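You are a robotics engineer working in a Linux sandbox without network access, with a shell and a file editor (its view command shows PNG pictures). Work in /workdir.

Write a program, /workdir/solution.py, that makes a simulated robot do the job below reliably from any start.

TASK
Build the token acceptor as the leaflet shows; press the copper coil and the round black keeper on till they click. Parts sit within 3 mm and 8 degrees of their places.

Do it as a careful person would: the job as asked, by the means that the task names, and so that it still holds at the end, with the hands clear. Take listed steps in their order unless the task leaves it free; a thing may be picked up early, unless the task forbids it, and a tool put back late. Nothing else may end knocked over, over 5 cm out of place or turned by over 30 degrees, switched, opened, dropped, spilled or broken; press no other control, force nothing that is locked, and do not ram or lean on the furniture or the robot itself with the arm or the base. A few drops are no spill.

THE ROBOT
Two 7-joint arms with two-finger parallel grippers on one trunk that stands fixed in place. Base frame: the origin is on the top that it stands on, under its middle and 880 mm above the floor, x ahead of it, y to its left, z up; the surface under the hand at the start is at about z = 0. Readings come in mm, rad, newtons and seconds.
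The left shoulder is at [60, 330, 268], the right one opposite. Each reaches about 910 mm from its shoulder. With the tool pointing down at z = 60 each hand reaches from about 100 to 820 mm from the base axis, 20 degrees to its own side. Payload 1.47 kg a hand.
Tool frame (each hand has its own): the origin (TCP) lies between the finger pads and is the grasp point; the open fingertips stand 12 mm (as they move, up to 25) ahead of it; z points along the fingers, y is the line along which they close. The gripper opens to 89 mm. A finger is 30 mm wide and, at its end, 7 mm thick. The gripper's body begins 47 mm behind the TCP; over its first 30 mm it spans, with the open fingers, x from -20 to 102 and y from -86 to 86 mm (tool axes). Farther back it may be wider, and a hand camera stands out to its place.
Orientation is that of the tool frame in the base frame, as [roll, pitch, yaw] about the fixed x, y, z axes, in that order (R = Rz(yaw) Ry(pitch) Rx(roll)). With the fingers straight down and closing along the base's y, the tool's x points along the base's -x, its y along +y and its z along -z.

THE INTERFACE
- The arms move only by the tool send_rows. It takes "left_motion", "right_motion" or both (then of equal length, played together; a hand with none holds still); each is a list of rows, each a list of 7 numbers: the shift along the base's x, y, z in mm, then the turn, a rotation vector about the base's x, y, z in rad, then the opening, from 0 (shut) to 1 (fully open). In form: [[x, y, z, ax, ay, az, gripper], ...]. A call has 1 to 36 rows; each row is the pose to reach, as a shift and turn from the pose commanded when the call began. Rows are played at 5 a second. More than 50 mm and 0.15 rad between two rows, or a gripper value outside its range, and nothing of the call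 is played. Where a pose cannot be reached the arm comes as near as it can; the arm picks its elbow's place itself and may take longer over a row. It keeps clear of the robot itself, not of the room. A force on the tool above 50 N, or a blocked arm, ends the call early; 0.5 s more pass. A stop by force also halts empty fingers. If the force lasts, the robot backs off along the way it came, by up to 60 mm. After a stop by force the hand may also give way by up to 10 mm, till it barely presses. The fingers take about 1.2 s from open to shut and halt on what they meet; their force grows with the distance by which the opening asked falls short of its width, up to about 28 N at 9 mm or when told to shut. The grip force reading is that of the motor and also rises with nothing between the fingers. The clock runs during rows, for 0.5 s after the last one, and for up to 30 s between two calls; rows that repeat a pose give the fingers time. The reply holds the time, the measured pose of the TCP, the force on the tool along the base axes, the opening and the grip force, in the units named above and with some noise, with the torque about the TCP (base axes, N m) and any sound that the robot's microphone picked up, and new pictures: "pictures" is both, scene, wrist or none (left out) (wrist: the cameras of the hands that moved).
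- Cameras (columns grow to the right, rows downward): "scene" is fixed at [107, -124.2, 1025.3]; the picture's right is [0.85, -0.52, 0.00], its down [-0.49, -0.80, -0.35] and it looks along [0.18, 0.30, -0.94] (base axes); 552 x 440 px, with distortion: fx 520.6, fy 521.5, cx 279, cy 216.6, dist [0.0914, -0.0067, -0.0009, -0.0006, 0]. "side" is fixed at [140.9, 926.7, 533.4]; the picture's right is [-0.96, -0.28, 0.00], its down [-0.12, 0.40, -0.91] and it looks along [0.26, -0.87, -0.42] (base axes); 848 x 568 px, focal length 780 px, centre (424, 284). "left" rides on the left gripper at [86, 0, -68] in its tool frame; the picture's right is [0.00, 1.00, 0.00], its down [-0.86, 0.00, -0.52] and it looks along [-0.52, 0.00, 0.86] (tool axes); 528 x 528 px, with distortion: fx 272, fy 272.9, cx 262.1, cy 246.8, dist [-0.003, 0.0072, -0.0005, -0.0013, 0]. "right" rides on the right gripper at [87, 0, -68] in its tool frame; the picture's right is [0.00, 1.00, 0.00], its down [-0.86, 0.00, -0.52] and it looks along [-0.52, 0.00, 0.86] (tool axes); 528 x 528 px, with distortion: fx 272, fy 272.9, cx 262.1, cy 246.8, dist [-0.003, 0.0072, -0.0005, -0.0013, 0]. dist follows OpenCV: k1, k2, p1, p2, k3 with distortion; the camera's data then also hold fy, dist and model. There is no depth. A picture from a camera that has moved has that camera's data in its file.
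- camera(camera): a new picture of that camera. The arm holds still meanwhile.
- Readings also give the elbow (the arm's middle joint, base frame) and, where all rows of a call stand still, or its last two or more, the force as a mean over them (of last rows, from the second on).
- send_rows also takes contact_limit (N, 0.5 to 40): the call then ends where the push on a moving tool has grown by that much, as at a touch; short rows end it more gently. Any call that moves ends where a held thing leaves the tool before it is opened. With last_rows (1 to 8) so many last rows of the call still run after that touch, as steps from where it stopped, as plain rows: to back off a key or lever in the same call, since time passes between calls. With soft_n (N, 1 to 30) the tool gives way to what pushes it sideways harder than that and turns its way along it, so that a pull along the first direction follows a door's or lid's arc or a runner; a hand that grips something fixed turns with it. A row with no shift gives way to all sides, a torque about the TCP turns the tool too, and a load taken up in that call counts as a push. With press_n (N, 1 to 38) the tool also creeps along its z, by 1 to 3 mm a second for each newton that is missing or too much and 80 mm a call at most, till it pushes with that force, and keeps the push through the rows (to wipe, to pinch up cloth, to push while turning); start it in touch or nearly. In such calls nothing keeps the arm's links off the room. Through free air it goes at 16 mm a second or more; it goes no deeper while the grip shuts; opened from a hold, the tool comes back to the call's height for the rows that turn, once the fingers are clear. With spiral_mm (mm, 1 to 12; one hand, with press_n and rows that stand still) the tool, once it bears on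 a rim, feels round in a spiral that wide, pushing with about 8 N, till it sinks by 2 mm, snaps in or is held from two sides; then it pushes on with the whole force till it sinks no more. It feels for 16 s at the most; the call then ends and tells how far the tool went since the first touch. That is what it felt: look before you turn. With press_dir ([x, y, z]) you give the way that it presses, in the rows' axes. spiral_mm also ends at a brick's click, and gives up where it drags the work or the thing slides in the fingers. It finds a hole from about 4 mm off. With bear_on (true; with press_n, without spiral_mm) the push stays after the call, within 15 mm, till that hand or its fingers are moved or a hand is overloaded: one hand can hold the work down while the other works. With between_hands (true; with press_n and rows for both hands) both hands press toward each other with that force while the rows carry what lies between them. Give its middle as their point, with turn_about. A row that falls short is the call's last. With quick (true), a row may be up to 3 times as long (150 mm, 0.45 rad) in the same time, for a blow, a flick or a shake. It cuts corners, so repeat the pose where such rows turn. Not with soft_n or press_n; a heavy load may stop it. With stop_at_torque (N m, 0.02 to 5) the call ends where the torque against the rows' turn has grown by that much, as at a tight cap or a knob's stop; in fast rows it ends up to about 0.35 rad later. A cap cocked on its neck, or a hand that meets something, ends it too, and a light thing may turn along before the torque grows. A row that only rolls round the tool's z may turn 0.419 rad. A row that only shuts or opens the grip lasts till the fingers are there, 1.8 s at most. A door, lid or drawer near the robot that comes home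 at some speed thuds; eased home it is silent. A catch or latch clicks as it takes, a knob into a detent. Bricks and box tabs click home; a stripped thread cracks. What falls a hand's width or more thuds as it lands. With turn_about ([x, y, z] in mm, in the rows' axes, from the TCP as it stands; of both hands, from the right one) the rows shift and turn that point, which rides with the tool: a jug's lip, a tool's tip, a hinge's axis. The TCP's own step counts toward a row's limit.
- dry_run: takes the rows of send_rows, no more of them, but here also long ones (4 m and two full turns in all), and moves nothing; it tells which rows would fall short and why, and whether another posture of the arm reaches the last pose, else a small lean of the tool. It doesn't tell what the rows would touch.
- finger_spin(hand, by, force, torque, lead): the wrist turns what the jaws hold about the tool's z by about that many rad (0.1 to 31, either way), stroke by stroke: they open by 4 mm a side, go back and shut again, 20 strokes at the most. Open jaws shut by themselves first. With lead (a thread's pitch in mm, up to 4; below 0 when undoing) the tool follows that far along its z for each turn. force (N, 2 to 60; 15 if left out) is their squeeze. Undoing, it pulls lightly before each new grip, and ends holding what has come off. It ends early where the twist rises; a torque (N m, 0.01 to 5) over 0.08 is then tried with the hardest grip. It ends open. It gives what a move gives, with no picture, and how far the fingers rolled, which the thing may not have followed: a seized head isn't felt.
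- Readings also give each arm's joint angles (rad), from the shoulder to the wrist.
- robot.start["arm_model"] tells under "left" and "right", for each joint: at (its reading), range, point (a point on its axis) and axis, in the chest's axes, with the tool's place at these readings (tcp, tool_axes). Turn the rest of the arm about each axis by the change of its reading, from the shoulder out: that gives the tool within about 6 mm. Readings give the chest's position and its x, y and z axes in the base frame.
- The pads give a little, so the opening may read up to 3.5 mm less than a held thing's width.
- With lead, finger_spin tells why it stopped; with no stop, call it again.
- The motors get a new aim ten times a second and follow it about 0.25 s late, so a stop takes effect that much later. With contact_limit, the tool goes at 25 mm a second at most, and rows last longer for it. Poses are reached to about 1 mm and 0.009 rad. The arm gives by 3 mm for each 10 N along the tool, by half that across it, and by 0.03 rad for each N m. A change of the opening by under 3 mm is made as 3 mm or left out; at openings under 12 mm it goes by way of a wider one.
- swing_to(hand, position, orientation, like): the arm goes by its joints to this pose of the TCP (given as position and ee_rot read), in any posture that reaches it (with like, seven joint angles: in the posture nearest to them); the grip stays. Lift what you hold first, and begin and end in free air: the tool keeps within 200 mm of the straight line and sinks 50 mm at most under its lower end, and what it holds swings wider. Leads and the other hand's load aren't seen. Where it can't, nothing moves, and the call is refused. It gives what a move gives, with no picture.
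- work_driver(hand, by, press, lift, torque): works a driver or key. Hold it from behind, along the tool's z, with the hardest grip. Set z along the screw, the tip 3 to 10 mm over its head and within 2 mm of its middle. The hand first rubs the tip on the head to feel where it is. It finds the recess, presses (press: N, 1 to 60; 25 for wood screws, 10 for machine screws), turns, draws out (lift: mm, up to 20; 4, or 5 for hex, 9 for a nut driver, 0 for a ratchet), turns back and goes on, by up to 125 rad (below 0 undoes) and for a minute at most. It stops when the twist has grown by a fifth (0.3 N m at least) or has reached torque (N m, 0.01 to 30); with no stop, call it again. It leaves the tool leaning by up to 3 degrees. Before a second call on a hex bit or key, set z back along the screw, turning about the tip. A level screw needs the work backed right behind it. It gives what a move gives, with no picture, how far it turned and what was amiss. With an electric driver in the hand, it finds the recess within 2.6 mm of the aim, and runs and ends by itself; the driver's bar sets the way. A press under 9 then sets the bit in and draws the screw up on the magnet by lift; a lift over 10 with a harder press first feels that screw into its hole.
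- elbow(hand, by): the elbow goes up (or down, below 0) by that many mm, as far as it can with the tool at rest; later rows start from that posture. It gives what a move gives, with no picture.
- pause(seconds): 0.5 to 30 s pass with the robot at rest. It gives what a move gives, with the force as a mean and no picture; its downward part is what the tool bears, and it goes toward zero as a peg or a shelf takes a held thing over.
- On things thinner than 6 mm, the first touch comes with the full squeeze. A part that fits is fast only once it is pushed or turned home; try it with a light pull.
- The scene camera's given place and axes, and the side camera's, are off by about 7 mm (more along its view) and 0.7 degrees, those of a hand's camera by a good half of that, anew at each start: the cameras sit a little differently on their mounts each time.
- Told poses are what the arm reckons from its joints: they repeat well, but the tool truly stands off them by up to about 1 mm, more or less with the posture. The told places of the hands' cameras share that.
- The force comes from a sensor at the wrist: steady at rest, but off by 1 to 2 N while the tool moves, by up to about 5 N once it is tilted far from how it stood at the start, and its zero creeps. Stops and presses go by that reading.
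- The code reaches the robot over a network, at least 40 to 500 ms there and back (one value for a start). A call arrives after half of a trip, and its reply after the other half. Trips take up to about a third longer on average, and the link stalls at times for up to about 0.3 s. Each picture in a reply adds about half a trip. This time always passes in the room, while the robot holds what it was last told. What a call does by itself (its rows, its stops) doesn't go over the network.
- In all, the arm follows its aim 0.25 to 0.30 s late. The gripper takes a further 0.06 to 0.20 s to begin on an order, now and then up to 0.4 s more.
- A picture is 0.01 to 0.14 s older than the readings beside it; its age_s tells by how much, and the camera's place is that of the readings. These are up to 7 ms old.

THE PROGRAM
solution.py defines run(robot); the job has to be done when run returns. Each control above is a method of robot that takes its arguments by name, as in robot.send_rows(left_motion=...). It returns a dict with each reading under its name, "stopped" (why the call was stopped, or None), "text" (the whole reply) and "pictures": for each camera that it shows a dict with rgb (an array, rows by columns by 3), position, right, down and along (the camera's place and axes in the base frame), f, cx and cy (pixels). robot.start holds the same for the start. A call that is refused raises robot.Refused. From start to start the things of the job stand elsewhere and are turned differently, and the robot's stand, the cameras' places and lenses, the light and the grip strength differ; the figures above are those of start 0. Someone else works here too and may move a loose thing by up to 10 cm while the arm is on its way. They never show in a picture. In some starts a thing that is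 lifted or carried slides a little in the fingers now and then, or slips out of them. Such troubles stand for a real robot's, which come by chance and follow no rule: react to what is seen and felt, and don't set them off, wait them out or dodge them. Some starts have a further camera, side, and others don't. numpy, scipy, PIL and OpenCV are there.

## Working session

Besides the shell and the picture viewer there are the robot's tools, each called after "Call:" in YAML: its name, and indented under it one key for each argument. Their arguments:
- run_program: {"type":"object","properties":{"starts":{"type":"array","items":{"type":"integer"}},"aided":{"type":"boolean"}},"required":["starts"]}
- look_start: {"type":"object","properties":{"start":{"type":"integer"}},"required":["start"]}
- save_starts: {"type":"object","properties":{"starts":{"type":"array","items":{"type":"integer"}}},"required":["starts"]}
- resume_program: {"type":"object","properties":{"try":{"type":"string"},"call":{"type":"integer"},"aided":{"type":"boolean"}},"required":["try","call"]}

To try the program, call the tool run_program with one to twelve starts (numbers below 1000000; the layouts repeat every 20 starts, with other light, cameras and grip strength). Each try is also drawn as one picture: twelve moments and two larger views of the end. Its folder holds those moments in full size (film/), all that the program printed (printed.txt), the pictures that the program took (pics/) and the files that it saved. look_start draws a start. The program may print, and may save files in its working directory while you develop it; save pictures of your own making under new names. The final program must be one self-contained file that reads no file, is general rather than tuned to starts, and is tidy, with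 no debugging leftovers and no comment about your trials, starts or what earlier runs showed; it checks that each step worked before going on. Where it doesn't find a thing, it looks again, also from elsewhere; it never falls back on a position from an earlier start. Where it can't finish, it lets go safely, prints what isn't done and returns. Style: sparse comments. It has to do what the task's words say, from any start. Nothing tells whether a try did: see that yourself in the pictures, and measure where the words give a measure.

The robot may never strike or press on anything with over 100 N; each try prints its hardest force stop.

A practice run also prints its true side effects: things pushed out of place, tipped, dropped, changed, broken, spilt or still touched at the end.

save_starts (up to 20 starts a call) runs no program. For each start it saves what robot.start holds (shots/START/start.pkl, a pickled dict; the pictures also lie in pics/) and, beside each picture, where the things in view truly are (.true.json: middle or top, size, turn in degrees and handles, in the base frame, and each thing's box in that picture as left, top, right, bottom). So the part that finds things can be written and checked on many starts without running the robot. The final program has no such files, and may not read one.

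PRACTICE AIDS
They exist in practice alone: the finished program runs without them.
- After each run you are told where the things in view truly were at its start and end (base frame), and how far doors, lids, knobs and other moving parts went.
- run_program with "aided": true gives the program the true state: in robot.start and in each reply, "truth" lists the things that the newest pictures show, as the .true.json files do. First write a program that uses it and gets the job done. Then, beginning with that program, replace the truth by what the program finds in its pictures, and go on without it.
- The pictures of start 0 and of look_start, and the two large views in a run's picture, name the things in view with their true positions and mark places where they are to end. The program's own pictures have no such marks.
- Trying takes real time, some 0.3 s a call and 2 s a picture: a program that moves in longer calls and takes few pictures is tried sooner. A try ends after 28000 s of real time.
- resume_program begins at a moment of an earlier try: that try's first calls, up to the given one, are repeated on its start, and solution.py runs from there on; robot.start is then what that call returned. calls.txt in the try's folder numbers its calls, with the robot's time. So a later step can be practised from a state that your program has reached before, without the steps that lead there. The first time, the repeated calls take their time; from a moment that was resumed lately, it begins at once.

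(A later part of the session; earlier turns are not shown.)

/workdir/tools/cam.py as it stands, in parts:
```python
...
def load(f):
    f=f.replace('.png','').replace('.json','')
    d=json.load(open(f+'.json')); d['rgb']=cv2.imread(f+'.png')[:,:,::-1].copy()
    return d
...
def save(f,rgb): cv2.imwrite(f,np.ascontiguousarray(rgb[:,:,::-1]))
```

```bash
cd /workdir; mkdir -p src; cat > src/a_geom.py <<'E'
import itertools

import cv2
import numpy as np
from scipy import ndimage
from scipy.spatial.transform import Rotation

X, Y, Z = np.eye(3)


# ---------------------------------------------------------------- poses and solids

def turn(axis, degrees):
    return Rotation.from_rotvec(np.radians(degrees) * np.asarray(axis, float)).as_matrix()


def pose(R=None, p=(0, 0, 0)):
    T = np.eye(4)
    T[:3, :3] = np.eye(3) if R is None else R
    T[:3, 3] = p
    return T


def inv(T):
    return pose(T[:3, :3].T, -T[:3, :3].T @ T[:3, 3])


def carry(T, points):
    return np.asarray(points, float) @ T[:3, :3].T + T[:3, 3]


def shifted(T, shift):
    return pose(T[:3, :3], T[:3, 3] + shift)


def nudged(T, step):
    """T shifted by step[:3] and turned about its own origin by the rotation vector step[3:]."""
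    return pose(Rotation.from_rotvec(step[3:]).as_matrix() @ T[:3, :3], T[:3, 3] + step[:3])


def offset(T, origin):
    return np.r_[T[:3, 3] - origin[:3, 3], Rotation.from_matrix(T[:3, :3] @ origin[:3, :3].T).as_rotvec()]


def apart(A, B):
    """Distance in mm and angle in degrees between two poses."""
    step = offset(A, B)
    return np.linalg.norm(step[:3]), np.degrees(np.linalg.norm(step[3:]))


def unit(v):
    v = np.asarray(v, float)
    return v / np.maximum(np.linalg.norm(v, axis=-1, keepdims=True), 1e-12)


def angle(a, b):
    return np.degrees(np.arccos(np.clip(unit(a) @ unit(b), -1, 1)))


def aligning(a, b):
    """The least turn that takes direction a to direction b."""
    axis = np.cross(a, b)
    if np.linalg.norm(axis) < 1e-9:
        axis = np.cross(a, X if abs(a[0]) < 0.9 else Y)
    return turn(unit(axis), angle(a, b))


def box(x0, x1, y0, y1, z0, z1, colour=None):
    lo, hi = np.array([x0, y0, z0], float), np.array([x1, y1, z1], float)
    return False, (lo + hi) / 2, (hi - lo) / 2, colour


def rod(x, y, radius, z0, z1, colour=None):
    return True, np.array([x, y, (z0 + z1) / 2]), np.array([radius, radius, (z1 - z0) / 2]), colour


SIGNS = np.array(list(itertools.product((-1, 1), repeat=3)), float)


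def circle(count):
    a = (np.arange(count) + 0.5) * 2 * np.pi / count
    return np.c_[np.cos(a), np.sin(a), np.zeros(count)]


class Shape:
    """A union of boxes and upright rods, with upright holes."""

    def __init__(self, solids, holes=(), spacing=1.2):
        self.round = np.array([s[0] for s in solids])
        self.centre = np.array([s[1] for s in solids])
        self.half = np.array([s[2] for s in solids])
        self.colour = [s[3] for s in solids]
        self.holes = list(holes)
        self.spacing = spacing
        self.hulls = [c + (np.r_[circle(20) - Z, circle(20) + Z] if r else SIGNS) * h for r, c, h, _ in solids]
        self.corners = np.vstack(self.hulls)
        self.radius = np.linalg.norm(self.corners, axis=1).max()
        edges = []
        for index, (is_round, c, h, _) in enumerate(solids):
            if is_round:
                edges += [self._rim(c + s * h[2] * Z, h[0], 1, s * Z, index) for s in (-1, 1)]
                continue
            for k, sa, sb in itertools.product(range(3), (-1, 1), (-1, 1)):
                along, a, b = np.eye(3)[[k, (k + 1) % 3, (k + 2) % 3]]
                edges.append(self._line(c + (sa * a + sb * b) * h, along, h[k], sa * a, sb * b, index))
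        for x, y, radius, z, side in self.holes:
            edges.append(self._rim(np.array([x, y, z]), radius, -1, side * Z, -1))
        self.edges = [np.concatenate(column) for column in zip(*edges)]

    def _line(self, middle, along, half, face_a, face_b, owner):
        count = max(1, int(round(2 * half / min(self.spacing * max(1, half / 16), 4))))
        reach = max(half - 0.9, 0)
        points = middle + np.outer(np.linspace(-reach, reach, count) if count > 1 else [0], along)
        return (points, *(np.tile(v, (count, 1)) for v in (along, face_a, face_b)), np.full(count, owner))

    def _rim(self, middle, radius, outward, face, owner):
        count = max(8, int(round(2 * np.pi * radius / self.spacing)))
        ring = circle(count)
        return middle + radius * ring, np.cross(Z, ring), outward * ring, np.tile(face, (count, 1)), np.full(count, owner)

    def outline(self, eye):
        """Edge samples seen from eye: points, tangents, the two faces' normals and the solid they belong to."""
        edges = [self.edges]
        for index in np.flatnonzero(self.round):
            c, h = self.centre[index], self.half[index]
            toward = (eye - c) * [1, 1, 0]
            distance = np.linalg.norm(toward)
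            if distance > 1.5 * h[0] and h[2] > 1.2:
                for side in (-1, 1):
                    out = turn(Z, side * np.degrees(np.arccos(h[0] / distance))) @ toward / distance
                    lean = 0.5 * toward / distance
                    edges.append(self._line(c + h[0] * out, Z, h[2], out + lean, out - lean, index))
        return [np.concatenate(column) for column in zip(*edges)]

    def spans(self, start, way, grow=0.0):
        """Where the rays start + t * way enter and leave each solid."""
        o = np.atleast_2d(start)[:, None, :] - self.centre
        d = np.atleast_2d(way)[:, None, :]
        d = np.where(np.abs(d) < 1e-9, 1e-9, d)
        h = np.maximum(self.half + grow, 0.01)
        t0, t1 = (-h - o) / d, (h - o) / d
        near, far = np.minimum(t0, t1), np.maximum(t0, t1)
        enter, leave = near.max(2), far.min(2)
        if self.round.any():
            r = self.round
            a = (d[..., :2] ** 2).sum(2)
            b = (o[:, r, :2] * d[..., :2]).sum(2)
            square = b * b - a * ((o[:, r, :2] ** 2).sum(2) - h[r, 0] ** 2)
            root = np.sqrt(np.maximum(square, 0))
            enter[:, r] = np.maximum(near[:, r, 2], (-b - root) / a)
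            leave[:, r] = np.where(square > 0, np.minimum(far[:, r, 2], (-b + root) / a), -np.inf)
        return enter, leave

    def hides(self, points, eye, grow=-0.06):
        enter, leave = self.spans(points, eye - points, grow)
        return ((enter < leave) & (leave > 0) & (enter < 1)).any(1)

    def first_hit(self, start, way):
        """The solid that each ray meets first (-1 for none) and how far along."""
        enter, leave = self.spans(start, way)
        enter = np.where((enter < leave) & (leave > 0), enter, np.inf)
        depth = enter.min(1)
        return np.where(np.isfinite(depth), enter.argmin(1), -1), depth

    def distance(self, points):
        q = points[:, None, :] - self.centre
        d = np.abs(q) - self.half
        r = self.round
        d[:, r, 0] = np.hypot(q[:, r, 0], q[:, r, 1]) - self.half[r, 0]
        d[:, r, 1] = -1e3
        return (np.linalg.norm(np.maximum(d, 0), axis=2) + np.minimum(d.max(2), 0)).min(1)


def bore(x, y, radius, z0, z1):
    return [(x, y, radius, z0, -1), (x, y, radius, z1, 1)]


E
cat > tools/calib.py <<'E'
import sys; sys.path.insert(0,'tools'); sys.path.insert(0,'src')
from a_geom import *
from cam import load,save,glob
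from scipy.optimize import least_squares
class V:
    def __init__(s,f):
        d=load(f); s.d=d; s.f=f
        R=np.array([d['right'],d['down'],d['along']],float).T; u,_,v=np.linalg.svd(R)
        s.told=pose(u@v,d['position']); s.T=s.told
        s.img=cv2.GaussianBlur(d['rgb'].astype(np.float32),(0,0),0.6)
    def pc(s,q):
        d=s.d; D=d['dist']
        x=q[...,0]/q[...,2]; y=q[...,1]/q[...,2]; r2=x*x+y*y
        k=1+D[0]*r2+D[1]*r2**2+D[4]*r2**3
        xd=x*k+2*D[2]*x*y+D[3]*(r2+2*x*x); yd=y*k+D[2]*(r2+2*y*y)+2*D[3]*x*y
        return np.stack([d['f']*xd+d['cx'],d['fy']*yd+d['cy']],-1)
def match(v,shape,C,reach,sigma,vmax=285):
    eye=inv(C)[:3,3]
    P,Tn,Na,Nb,own=shape.outline(eye)
    q=carry(C,P); ok=(q[:,2]>20)&~shape.hides(P,eye)
    uv=v.pc(q); ok&=(uv>4).all(1)&(uv[:,0]<523)&(uv[:,1]<vmax)
    idx=np.flatnonzero(ok)
    if len(idx)<5: return None
    uv=uv[idx]; t=v.pc(carry(C,P[idx]+0.1*Tn[idx]))-uv; ln=np.linalg.norm(t,axis=1); t=unit(t); n=np.c_[t[:,1],-t[:,0]]
    # crowding
    dd=uv[None]-uv[:,None]; dn=np.abs((dd*n[:,None]).sum(2)); dt=np.abs((dd*t[:,None]).sum(2))
    crowd=((dn>0.6)&(dn<2.8)&(dt<dn*0.7+1.0)&(dn>dt*0.8)&(np.abs(t@t.T)>0.8)).any(1)
    s=np.arange(-reach-1,reach+1.01,0.5)
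    prof=0
    for k in (-0.7,0,0.7):
        g=(uv[:,None]+n[:,None]*s[None,:,None]+t[:,None]*k).astype(np.float32)
        prof=prof+cv2.remap(v.img,g[...,0],g[...,1],cv2.INTER_CUBIC)/3
    G=np.linalg.norm(prof[:,2:]-prof[:,:-2],axis=2); s=s[1:-1]
    pk=(G[:,1:-1]>=G[:,2:])&(G[:,1:-1]>G[:,:-2])
    sc=pk*np.sqrt(G[:,1:-1])*np.exp(-0.5*(s[1:-1]/sigma)**2)
    b=sc.argmax(1)+1; r=np.arange(len(b))
    a0,a1,a2=G[r,b-1],G[r,b],G[r,b+1]
    off=s[b]+0.25*(a0-a2)/np.minimum(a0-2*a1+a2,-1e-6)
    w=np.clip((a1-4)/12,0,1)*(sc.max(1)>0)*(ln>0.03)*np.where(crowd,0.15,1)
    off=np.clip(off,-reach,reach)
    return idx,uv+n*off[:,None],n,w
def frozen(shape,ref):
    return shape
def draw(v,shape,C,scale=3,box_=None):
    eye=inv(C)[:3,3]; P=shape.outline(eye)[0]; P=P[~shape.hides(P,eye)]
    uv=v.pc(carry(C,P))
    x0,y0,x1,y1=box_ or (0,0,528,300)
    M=np.array([[scale,0,-x0*scale],[0,scale,-y0*scale]],float)
    im=cv2.warpAffine(v.d['rgb'],M,(int((x1-x0)*scale),int((y1-y0)*scale)),flags=cv2.INTER_CUBIC)
    for u in (uv-[x0,y0])*scale:
        if abs(u).max()<5000: cv2.circle(im,(int(round(u[0])),int(round(u[1]))),1,(255,0,255),-1)
    return im
class Frozen(Shape):
    # keeps the sample counts of a reference so that samples move smoothly with the dimensions
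    def __init__(s,solids,holes,ref,spacing):
        s.cnt=ref; s.k=0; s.rec=[]; Shape.__init__(s,solids,holes,spacing); s.k0=s.k
    def _line(s,middle,along,half,fa,fb,owner):
        key=('l',owner,tuple(np.round(along)))
        count=s.cnt.setdefault(key,max(1,int(round(2*half/min(s.spacing*max(1,half/16),4)))))
        reach=max(half-0.9,0)
        points=middle+np.outer(np.linspace(-reach,reach,count) if count>1 else [0],along)
        return (points,*(np.tile(v,(count,1)) for v in (along,fa,fb)),np.full(count,owner))
    def _rim(s,middle,radius,outward,face,owner):
        count=s.cnt.setdefault(('r',owner),max(8,int(round(2*np.pi*radius/s.spacing))))
        ring=circle(count)
        return middle+radius*ring,np.cross(Z,ring),outward*ring,np.tile(face,(count,1)),np.full(count,owner)
    def outline(s,eye):
        edges=[s.edges]
        for index in np.flatnonzero(s.round):
            c,h=s.centre[index],s.half[index]
            toward=(eye-c)*[1,1,0]; distance=np.linalg.norm(toward)
            for side in (-1,1):
                out=turn(Z,side*np.degrees(np.arccos(min(1,h[0]/distance))))@toward/distance
                edges.append(s._line(c+h[0]*out,Z,h[2],out,out,index))
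        return [np.concatenate(c) for c in zip(*edges)]
def solve(make,dims,free,views,Cs,sched,spacing=1.5,extra=None,nx=0):
    """Cs(x,i) -> camera-from-object pose for view i from nx parameters"""
    cnt={}; x=np.zeros(nx); dims=dict(dims)
    def shp(d): return Frozen(*make(d),cnt,spacing)
    for reach,sigma,usedims in sched:
        S=shp(dims); M=[match(v,S,Cs(x,i),reach,sigma) for i,v in enumerate(views)]
        fr=free if usedims else []
        def res(y):
            d=dict(dims); d.update(zip(fr,y[nx:])); S=shp(d); out=[]
            for i,(v,m) in enumerate(zip(views,M)):
                if m is None: continue
                C=Cs(y[:nx],i); P=S.outline(inv(C)[:3,3])[0][m[0]]
                out.append(((v.pc(carry(C,P))-m[1])*m[2]).sum(1))
            return np.concatenate(out)
        w0=np.concatenate([m[3] for m in M if m is not None])
        y=np.r_[x,[dims[k] for k in fr]]; r=res(y)
        J=np.array([(res(y+1e-3*e)-r)/1e-3 for e in np.eye(len(y))]).T
        dy=np.zeros(len(y)); c=max(0.35,sigma/4)
        pw=np.r_[extra if extra is not None else np.zeros(nx),np.zeros(len(fr))]
        for k in range(8):
            e=r+J@dy; w=w0/(1+(e/c)**2)
            dy=-np.linalg.solve(J.T@(J*w[:,None])+np.diag(pw+0.3),J.T@(w*r)+pw*y)
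        y=y+dy; x=y[:nx]; dims.update(zip(fr,y[nx:]))
        print('med |r| %.3f'%np.median(np.abs(e[w0>0.5])),len(e),flush=True)
    return x,dims,shp(dims)
E
cat > tools/cal_ch.py <<'E'
from calib import *
pins={'ra':(-30.7,-0.7,2.5,54),'rb':(-22.7,38.8,2.5,54),'sa':(-9.2,-41.9,2,54),'sb':(-9.2,-24,2,54),'ro':(11.3,37.5,2.5,54.5),'s1':(4.6,53.5,1.5,48),'s2':(17.8,53.5,1.5,48),'co':(26.7,-30.8,3,55)}
posts={'t':(35.5,-58,87),'p2':(34,53.5,70.4),'p3':(-36,-59,71.4),'p4':(-42,57,0)}
D={}
for k,(x,y,r,z) in pins.items(): D.update({k+'x':x,k+'y':y,k+'r':r,k+'z':z})
for k,(x,y,z) in posts.items(): D.update({k+'x':x,k+'y':y,k+'z':z})
del D['p4z']
D.update(deck=44,sh=62,pr=5,qr=3,fx0=13,fx1=42,fy0=-10.2,fy1=13,fz=49,fw=3,dx0=-47.6,dx1=47.6,dy0=-73,dy1=66,bx0=-51,bx1=51,by0=-77.5,bz=40,wy0=67.7,wy1=71.7,wz=50,py0=74,py1=77.4,px0=-55,px1=55,pz=74,wx0=-49,wx1=49,tap=1.0)
def make(d):
    s=[]
    for k in pins: s+= [rod(d[k+'x'],d[k+'y'],d[k+'r'],d['deck'],d[k+'z']-(d['tap'] if k not in('s1','s2') else 0))]+([rod(d[k+'x'],d[k+'y'],d[k+'r']-0.7,d[k+'z']-0.1,d[k+'z'])] if k not in('s1','s2') else [])
    for k in posts:
        s.append(rod(d[k+'x'],d[k+'y'],d['pr'],d['deck'],d['sh']))
        if k!='p4': s.append(rod(d[k+'x'],d[k+'y'],d['qr'],d['sh'],d[k+'z']))
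    s+=[box(d['fx0'],d['fx0']+d['fw'],d['fy0'],d['fy1'],d['deck'],d['fz']),box(d['fx1']-d['fw'],d['fx1'],d['fy0'],d['fy1'],d['deck'],d['fz']),
        box(d['fx0']+d['fw'],d['fx1']-d['fw'],d['fy0'],d['fy0']+d['fw'],d['deck'],d['fz']),box(d['fx0']+d['fw'],d['fx1']-d['fw'],d['fy1']-d['fw'],d['fy1'],d['deck'],d['fz']),
        box(d['dx0'],d['dx1'],d['dy0'],d['dy1'],d['bz'],d['deck']),box(d['bx0'],d['bx1'],d['by0'],d['py0'],14,d['bz']),
        box(d['wx0'],d['wx1'],d['wy0'],d['wy1'],d['bz'],d['wz']),box(d['px0'],d['px1'],d['py0'],d['py1'],20,d['pz'])]
    return s,[]
if __name__=='__main__':
    fs=sorted(glob.glob('runs/003_start0/pics/*left.png'))[13:]+sorted(glob.glob('runs/004_start0/pics/*left.png'))[1:6]
    views=[V(f) for f in fs]; n=len(views)
    W=pose(None,[255,70,0])
    def Cs(x,i):
        cam=views[i].told@nudged(np.eye(4),x[6:12]*[1,1,1,.01,.01,.01])@nudged(np.eye(4),x[12+6*i:18+6*i]*[1,1,1,.01,.01,.01])
        return inv(cam)@nudged(W,x[:6]*[1,1,1,.01,.01,.01])
    pw=np.r_[np.zeros(12),np.full(6*n,30.)]
    x,d,S=solve(make,D,[k for k in D if k not in('tap',)],views,Cs,[(14,10,0),(12,8,0),(8,5,0),(6,4,0),(5,3,1),(4,3,1),(4,2,1),(3,2,1),(3,1.5,1),(2,1,1)],extra=pw,nx=12+6*n,spacing=1.5)
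    print(np.round(x[:12],2)); print(np.round(x[12:].reshape(-1,6),2)); print({k:round(float(v),2) for k,v in d.items()})
    import pickle; pickle.dump((x,d),open('out/ch.pkl','wb'))
    save('out/a.png',np.vstack([draw(views[i],S,Cs(x,i)) for i in (1,4)]))
E
cd /workdir; time OMP_NUM_THREADS=1 PYTHONPATH=tools python3 tools/cal_ch.py
```

```text
Traceback (most recent call last):
  File "/workdir/tools/cal_ch.py", line 1, in <module>
    from calib import *
  File "/workdir/tools/calib.py", line 2, in <module>
    from a_geom import *
  File "/workdir/src/a_geom.py", line 3, in <module>
    import cv2
ModuleNotFoundError: No module named 'cv2'

real	0m0.049s
user	0m0.033s
sys	0m0.011s
```

View /workdir/out/a.png

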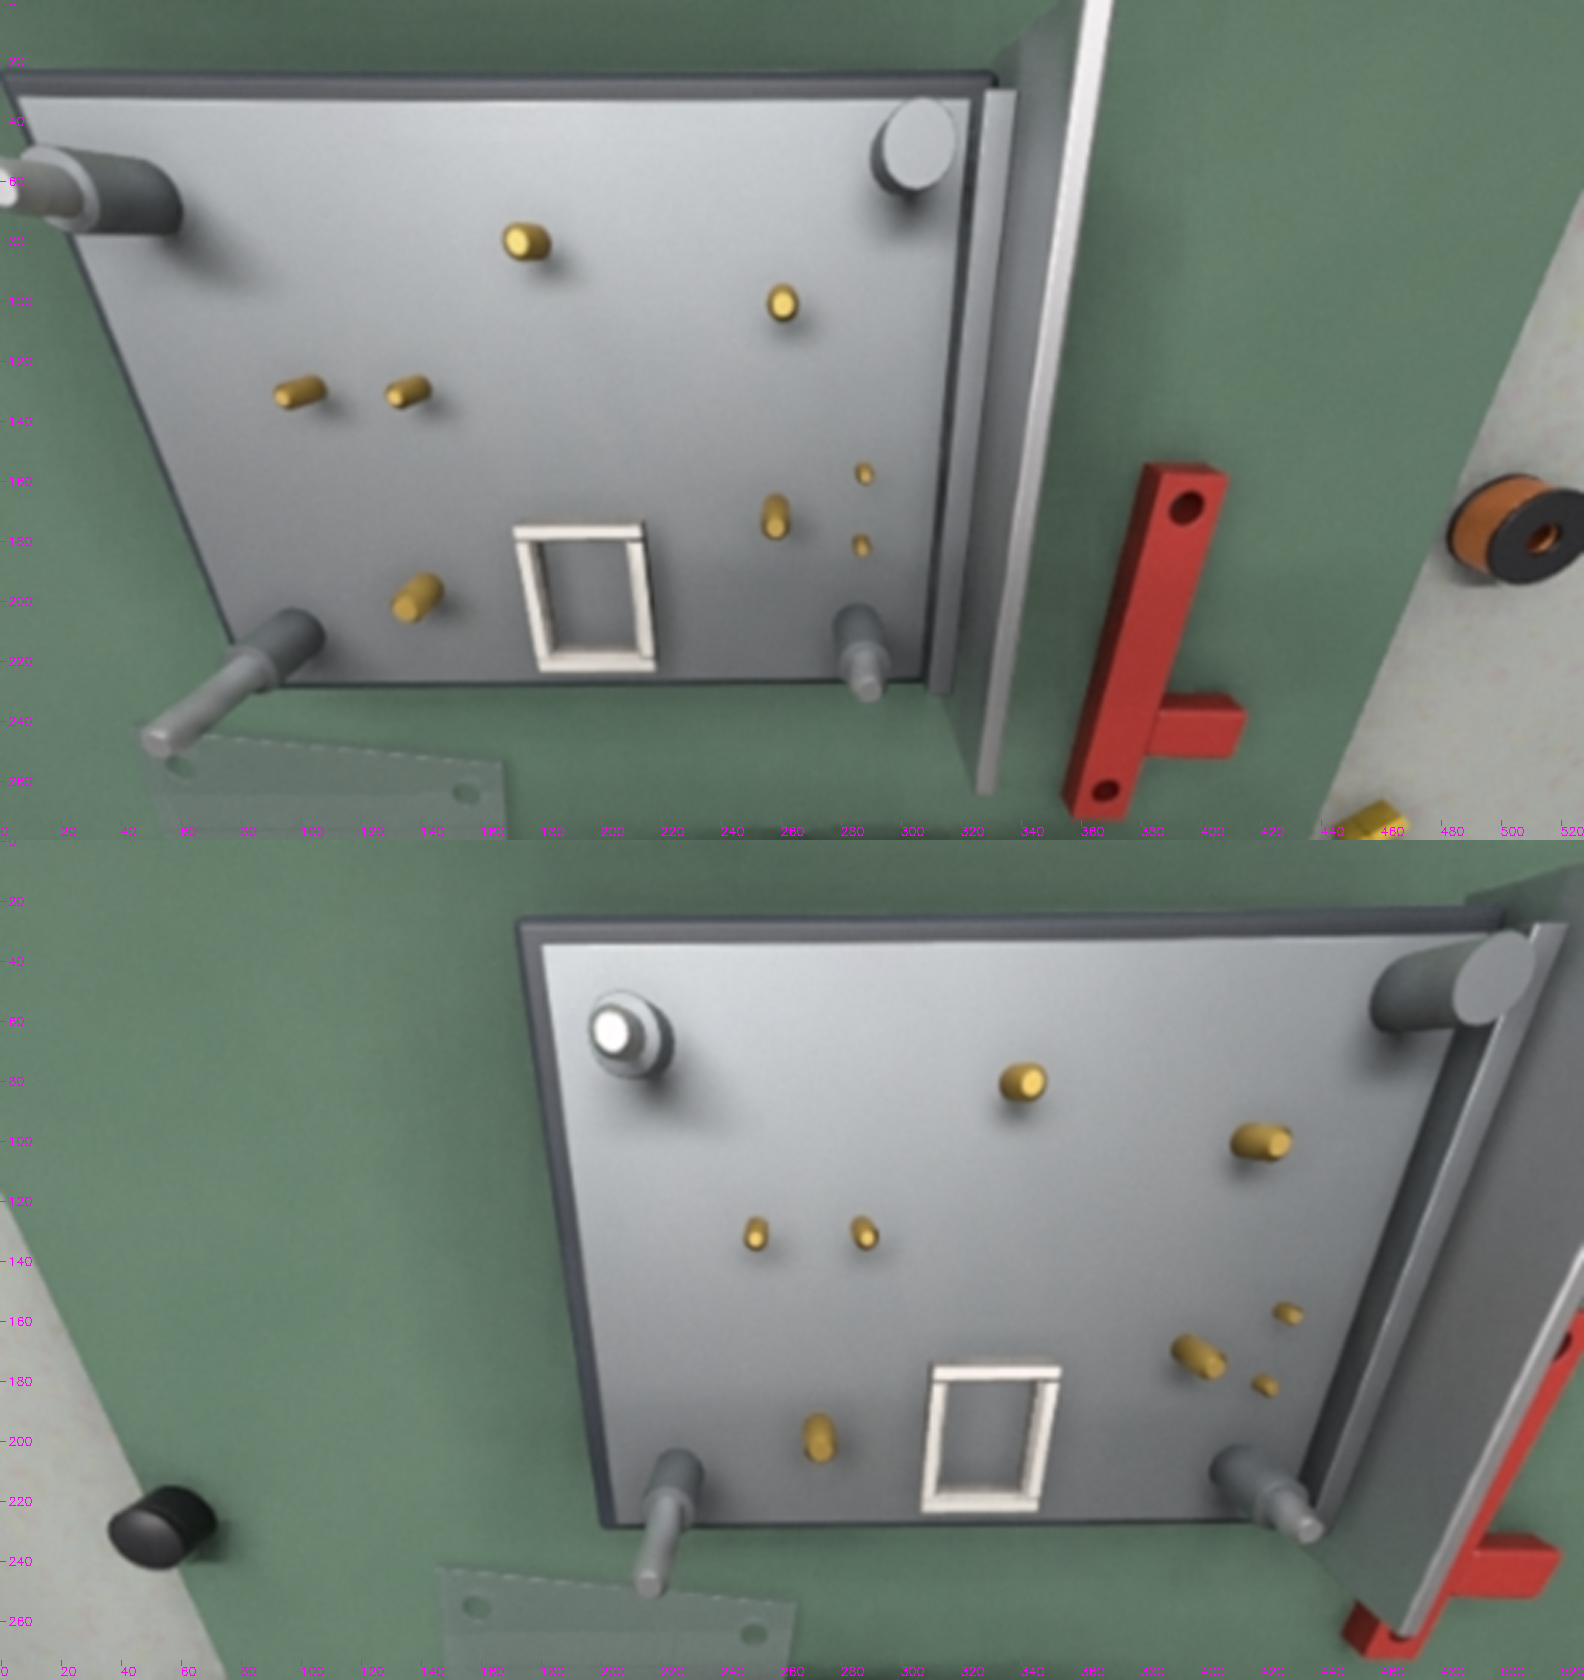

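```bash
cd /workdir; echo $PYTHONPATH; time OMP_NUM_THREADS=1 python3 tools/cal_ch.py
```

```text
med |r| 1.878 15399
med |r| 1.089 15338
med |r| 0.779 15335
med |r| 0.698 15340
med |r| 0.256 15299
med |r| 0.216 15160
med |r| 0.187 15105
med |r| 0.182 15098
med |r| 0.171 15090
med |r| 0.161 15093
[ 1.33  2.96 -1.88 -0.06 -0.01  0.18  2.12 -0.46  2.21 -0.43  0.36  0.94]
[[-0.02 -0.07  0.13  0.06 -0.01  0.03]
 [ 0.13 -0.09  0.24 -0.01  0.02  0.1 ]
 [-0.08 -0.01 -0.01  0.12 -0.07 -0.04]
 [-0.05 -0.05  0.01  0.08 -0.1  -0.05]
 [ 0.06  0.18 -0.16 -0.2   0.13  0.08]
 [ 0.11  0.26 -0.2  -0.25  0.15  0.06]
 [-0.09  0.11 -0.23  0.01 -0.13 -0.08]
 [-0.1   0.02 -0.09  0.02 -0.06 -0.05]
 [-0.07  0.05 -0.18 -0.01 -0.06 -0.07]
 [-0.04  0.07 -0.08 -0.08 -0.02 -0.02]
 [ 0.06 -0.12  0.16  0.09  0.02  0.02]
 [-0.06 -0.01 -0.07  0.06 -0.07 -0.03]
 [ 0.09  0.01  0.26 -0.13  0.15  0.05]
 [ 0.08 -0.18  0.12  0.05  0.06  0.03]
 [-0.01 -0.17  0.09  0.2  -0.01 -0.04]]
{'rax': -30.58, 'ray': -0.22, 'rar': 2.37, 'raz': 53.26, 'rbx': -22.23, 'rby': 38.87, 'rbr': 2.38, 'rbz': 53.87, 'sax': -9.37, 'say': -41.56, 'sar': 1.88, 'saz': 54.24, 'sbx': -9.37, 'sby': -23.58, 'sbr': 1.88, 'sbz': 53.98, 'rox': 11.61, 'roy': 37.35, 'ror': 2.45, 'roz': 55.74, 's1x': 4.98, 's1y': 52.86, 's1r': 1.21, 's1z': 48.68, 's2x': 17.84, 's2y': 53.21, 's2r': 0.96, 's2z': 48.58, 'cox': 26.56, 'coy': -30.6, 'cor': 2.91, 'coz': 54.71, 'tx': 35.51, 'ty': -58.52, 'tz': 86.27, 'p2x': 35.48, 'p2y': 53.3, 'p2z': 70.1, 'p3x': -36.35, 'p3y': -58.61, 'p3z': 69.84, 'p4x': -41.45, 'p4y': 57.32, 'deck': 43.55, 'sh': 61.54, 'pr': 4.91, 'qr': 2.96, 'fx0': 13.08, 'fx1': 42.08, 'fy0': -10.07, 'fy1': 12.85, 'fz': 49.42, 'fw': 2.12, 'dx0': -48.18, 'dx1': 47.17, 'dy0': -72.23, 'dy1': 66.9, 'bx0': -51.31, 'bx1': 51.51, 'by0': -77.59, 'bz': 37.83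, 'wy0': 67.32, 'wy1': 71.85, 'wz': 51.29, 'py0': 72.68, 'py1': 76.03, 'px0': -54.94, 'px1': 54.27, 'pz': 75.91, 'wx0': -48.28, 'wx1': 47.17, 'tap': 1.0}
real	0m59.576s
user	0m57.773s
sys	0m0.756s
```

View /workdir/out/a.png

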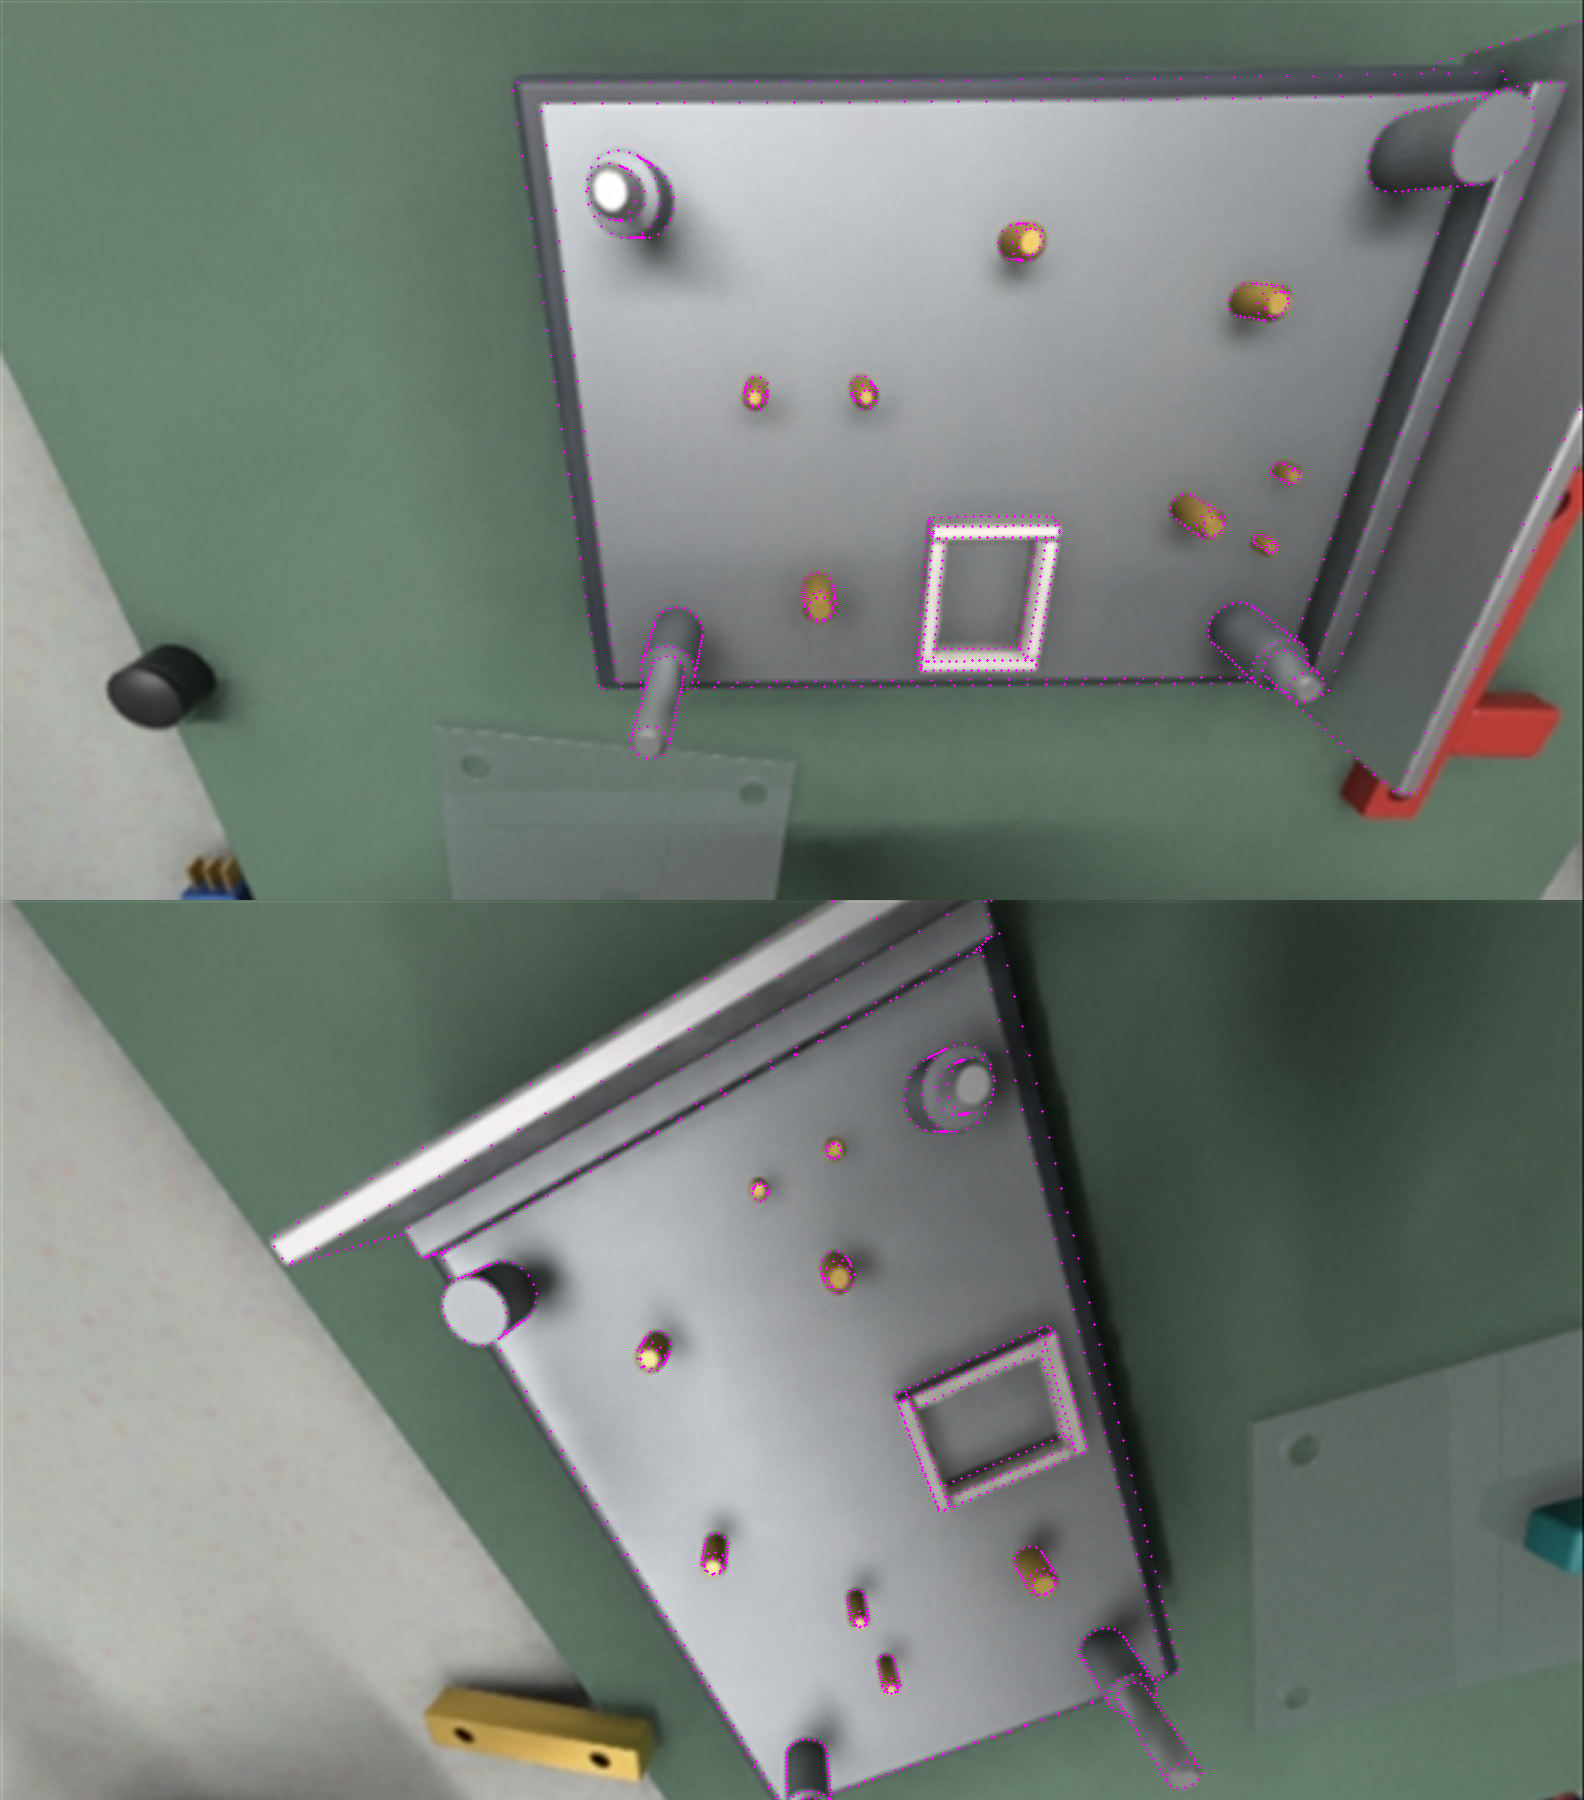

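```bash
cd /workdir; python3 -c "
import cv2,numpy as np
ims=[]
for s in range(20):
    ims.append(cv2.resize(np.hstack([cv2.imread(f'shots/{s}/pics/000_{c}.png')[:300] for c in ('right','left')]),None,fx=0.62,fy=0.62,interpolation=cv2.INTER_AREA))
ims.append(ims[0]*0)
cv2.imwrite('out/a.png',np.vstack([np.hstack(ims[r*3:r*3+3]) for r in range(7)]))
"
```

```text
(no output)
```

View /workdir/out/a.png

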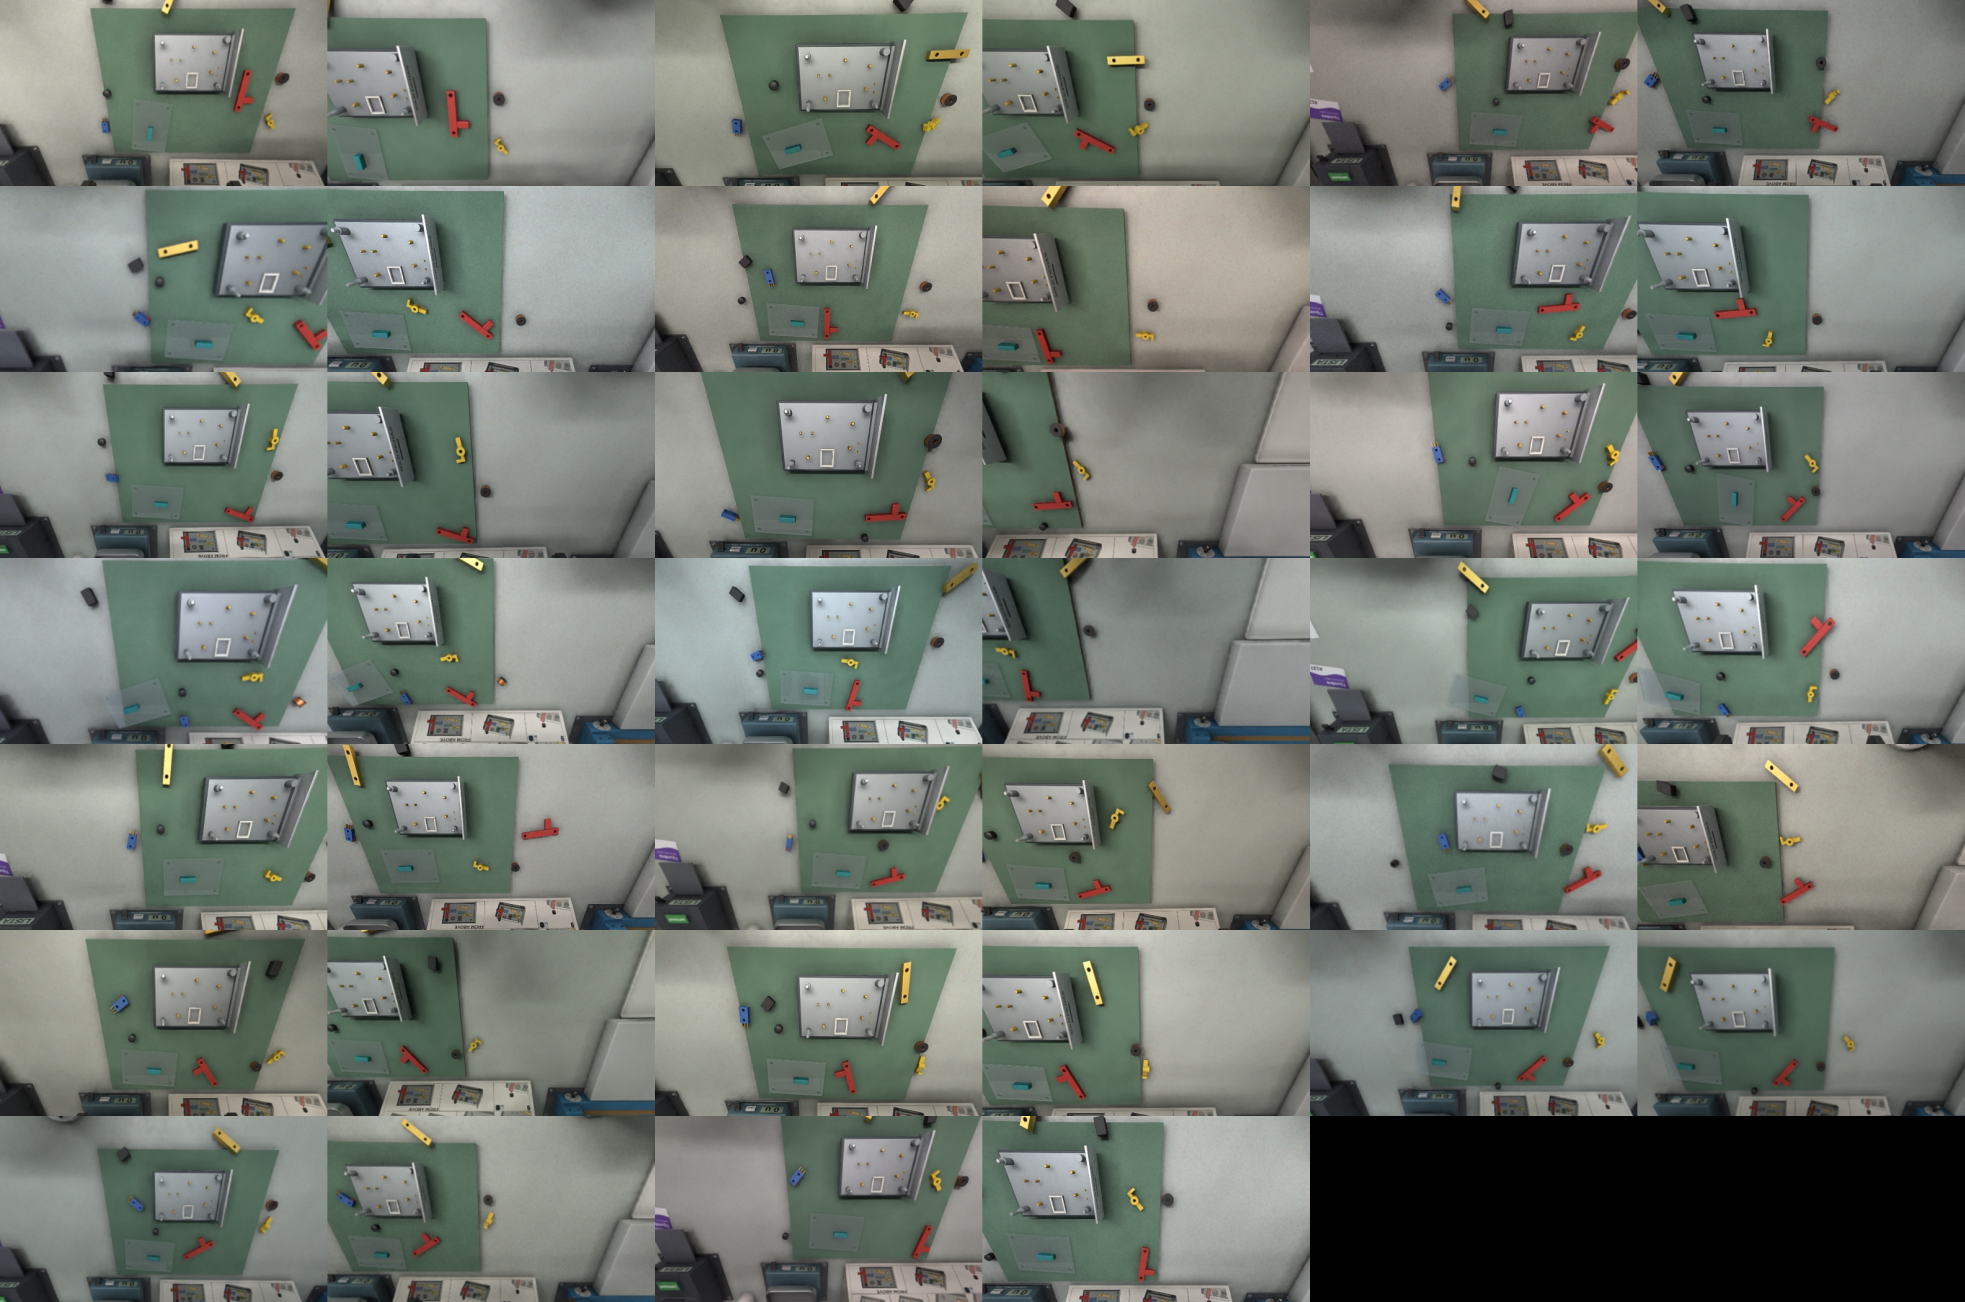

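```bash
cd /workdir; cat > tools/cal_parts.py <<'E'
from calib import *
import pickle
def chassis():
    s=[]
    for x,y,r,z in [(-30.16,2.44,2.5,52),(-21.84,41.56,2.5,52),(-9,-39,2,52.5),(-9,-21,2,52.5),(12,40,2.5,54),(27,-28,3,53)]:
        s+=[rod(x,y,r-0.1,42,z-1),rod(x,y,r-0.8,z-0.1,z)]
    for x,y,z in [(36,-56,85),(36,56,68.5),(-36,-56,68.5),(-41,60,0)]:
        s.append(rod(x,y,5,42,60))
        if z: s.append(rod(x,y,3,60,z))
    s+=[box(13.5,16,-7.5,15.5,42,47.5),box(40,42.5,-7.5,15.5,42,47.5),box(16,40,-7.5,-5,42,47.5),box(16,40,13,15.5,42,47.5),
        box(-48,48,-70,70,37,42),box(-52,52,-75,75,12,36.5),box(-48,48,70,74.5,37,50),box(-55,55,75.3,78.6,18,74)]
    return s,[]
def camcal(run,hand,W):
    fs=[]
    for f in sorted(glob.glob(f'{run}/pics/*_{hand}.png'))[1:6]: fs.append(f)
    views=[V(f) for f in fs]; n=len(views)
    def Cs(x,i):
        cam=views[i].told@nudged(np.eye(4),x[6:12]*[1,1,1,.01,.01,.01])
        return inv(cam)@nudged(W,x[:6]*[1,1,1,.01,.01,.01])
    x,d,S=solve(lambda d:chassis(),{},[],views,Cs,[(14,10,0),(12,8,0),(8,5,0),(6,4,0),(5,3,0),(4,2,0),(3,1.5,0),(2,1,0)],nx=12,spacing=2)
    print(run,hand,np.round(x,2))
    return nudged(np.eye(4),x[6:12]*[1,1,1,.01,.01,.01])
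if __name__=='__main__':
    C={}
    for run,y in (('runs/004_start0',70),('runs/004_start14',-80)):
        for h in ('left','right'): C[run,h]=camcal(run,h,pose(None,[255,y,0]))
    pickle.dump(C,open('out/cams.pkl','wb'))
E
OMP_NUM_THREADS=1 python3 tools/cal_parts.py | grep -v med
cat > tools/t3.py <<'E'
from calib import *
import pickle
C=pickle.load(open('out/cams.pkl','rb'))
def ortho(run,f,c,yaw,z,w,h,s):
    v=V(f'{run}/pics/{f}.png'); T=v.told@C[run,f.split('_')[1]]
    u,vv=np.meshgrid(np.arange(int(w*s))/s-w/2,h/2-np.arange(int(h*s))/s)
    P=np.stack([u,vv,0*u],-1)@turn(Z,yaw).T+[c[0],c[1],z]
    uv=v.pc(carry(inv(T),P)).astype(np.float32)
    im=cv2.remap(v.d['rgb'],uv[...,0],uv[...,1],cv2.INTER_CUBIC)
    im=(255*(im/255.)**0.8).astype(np.uint8)
    for x in range(-int(w/2)//5*5,int(w/2)+1,5):
        for y in range(-int(h/2)//5*5,int(h/2)+1,5):
            cv2.circle(im,(int((x+w/2)*s),int((h/2-y)*s)),2 if x==0 or y==0 else 1,(255,0,255),-1)
    return im
a='runs/004_start0'; b='runs/004_start14'
r1=np.hstack([ortho(b,'037_left',(263,133),-77,14,60,40,10),ortho(b,'033_left',(263,133),-77,9,60,40,10),ortho(b,'103_right',(297,-182),16,24,60,40,10)])
r2=np.hstack([ortho(a,'021_left',(310,206),88+90,23,100,50,9),ortho(b,'013_left',(158,122),54,12,100,50,9)])
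r3=np.hstack([ortho(a,'081_right',(400,-16),173,15,150,110,6),ortho(a,'081_right',(400,-16),173,31,150,110,6)])
save('out/a.png',np.vstack([r1,r2,r3]))
E
python3 tools/t3.py
```

```text
runs/004_start0 left [ 1.34 -0.06 -0.68 -0.43 -0.11  0.49  2.67 -0.25  2.75 -0.18  0.15  0.4 ]
runs/004_start0 right [ 0.31 -0.51 -1.9  -0.18  0.08  0.11  0.4   3.12 -9.26 -0.13 -0.16 -0.37]
runs/004_start14 left [-0.35  0.34 -1.3  -0.27 -0.09  0.05  2.14 -1.54 -8.8   0.95 -0.62 -0.62]
runs/004_start14 right [ 0.37  0.5  -1.04  0.31 -0.28 -0.23  4.39  1.12  3.05  0.26 -0.04 -0.77]
```

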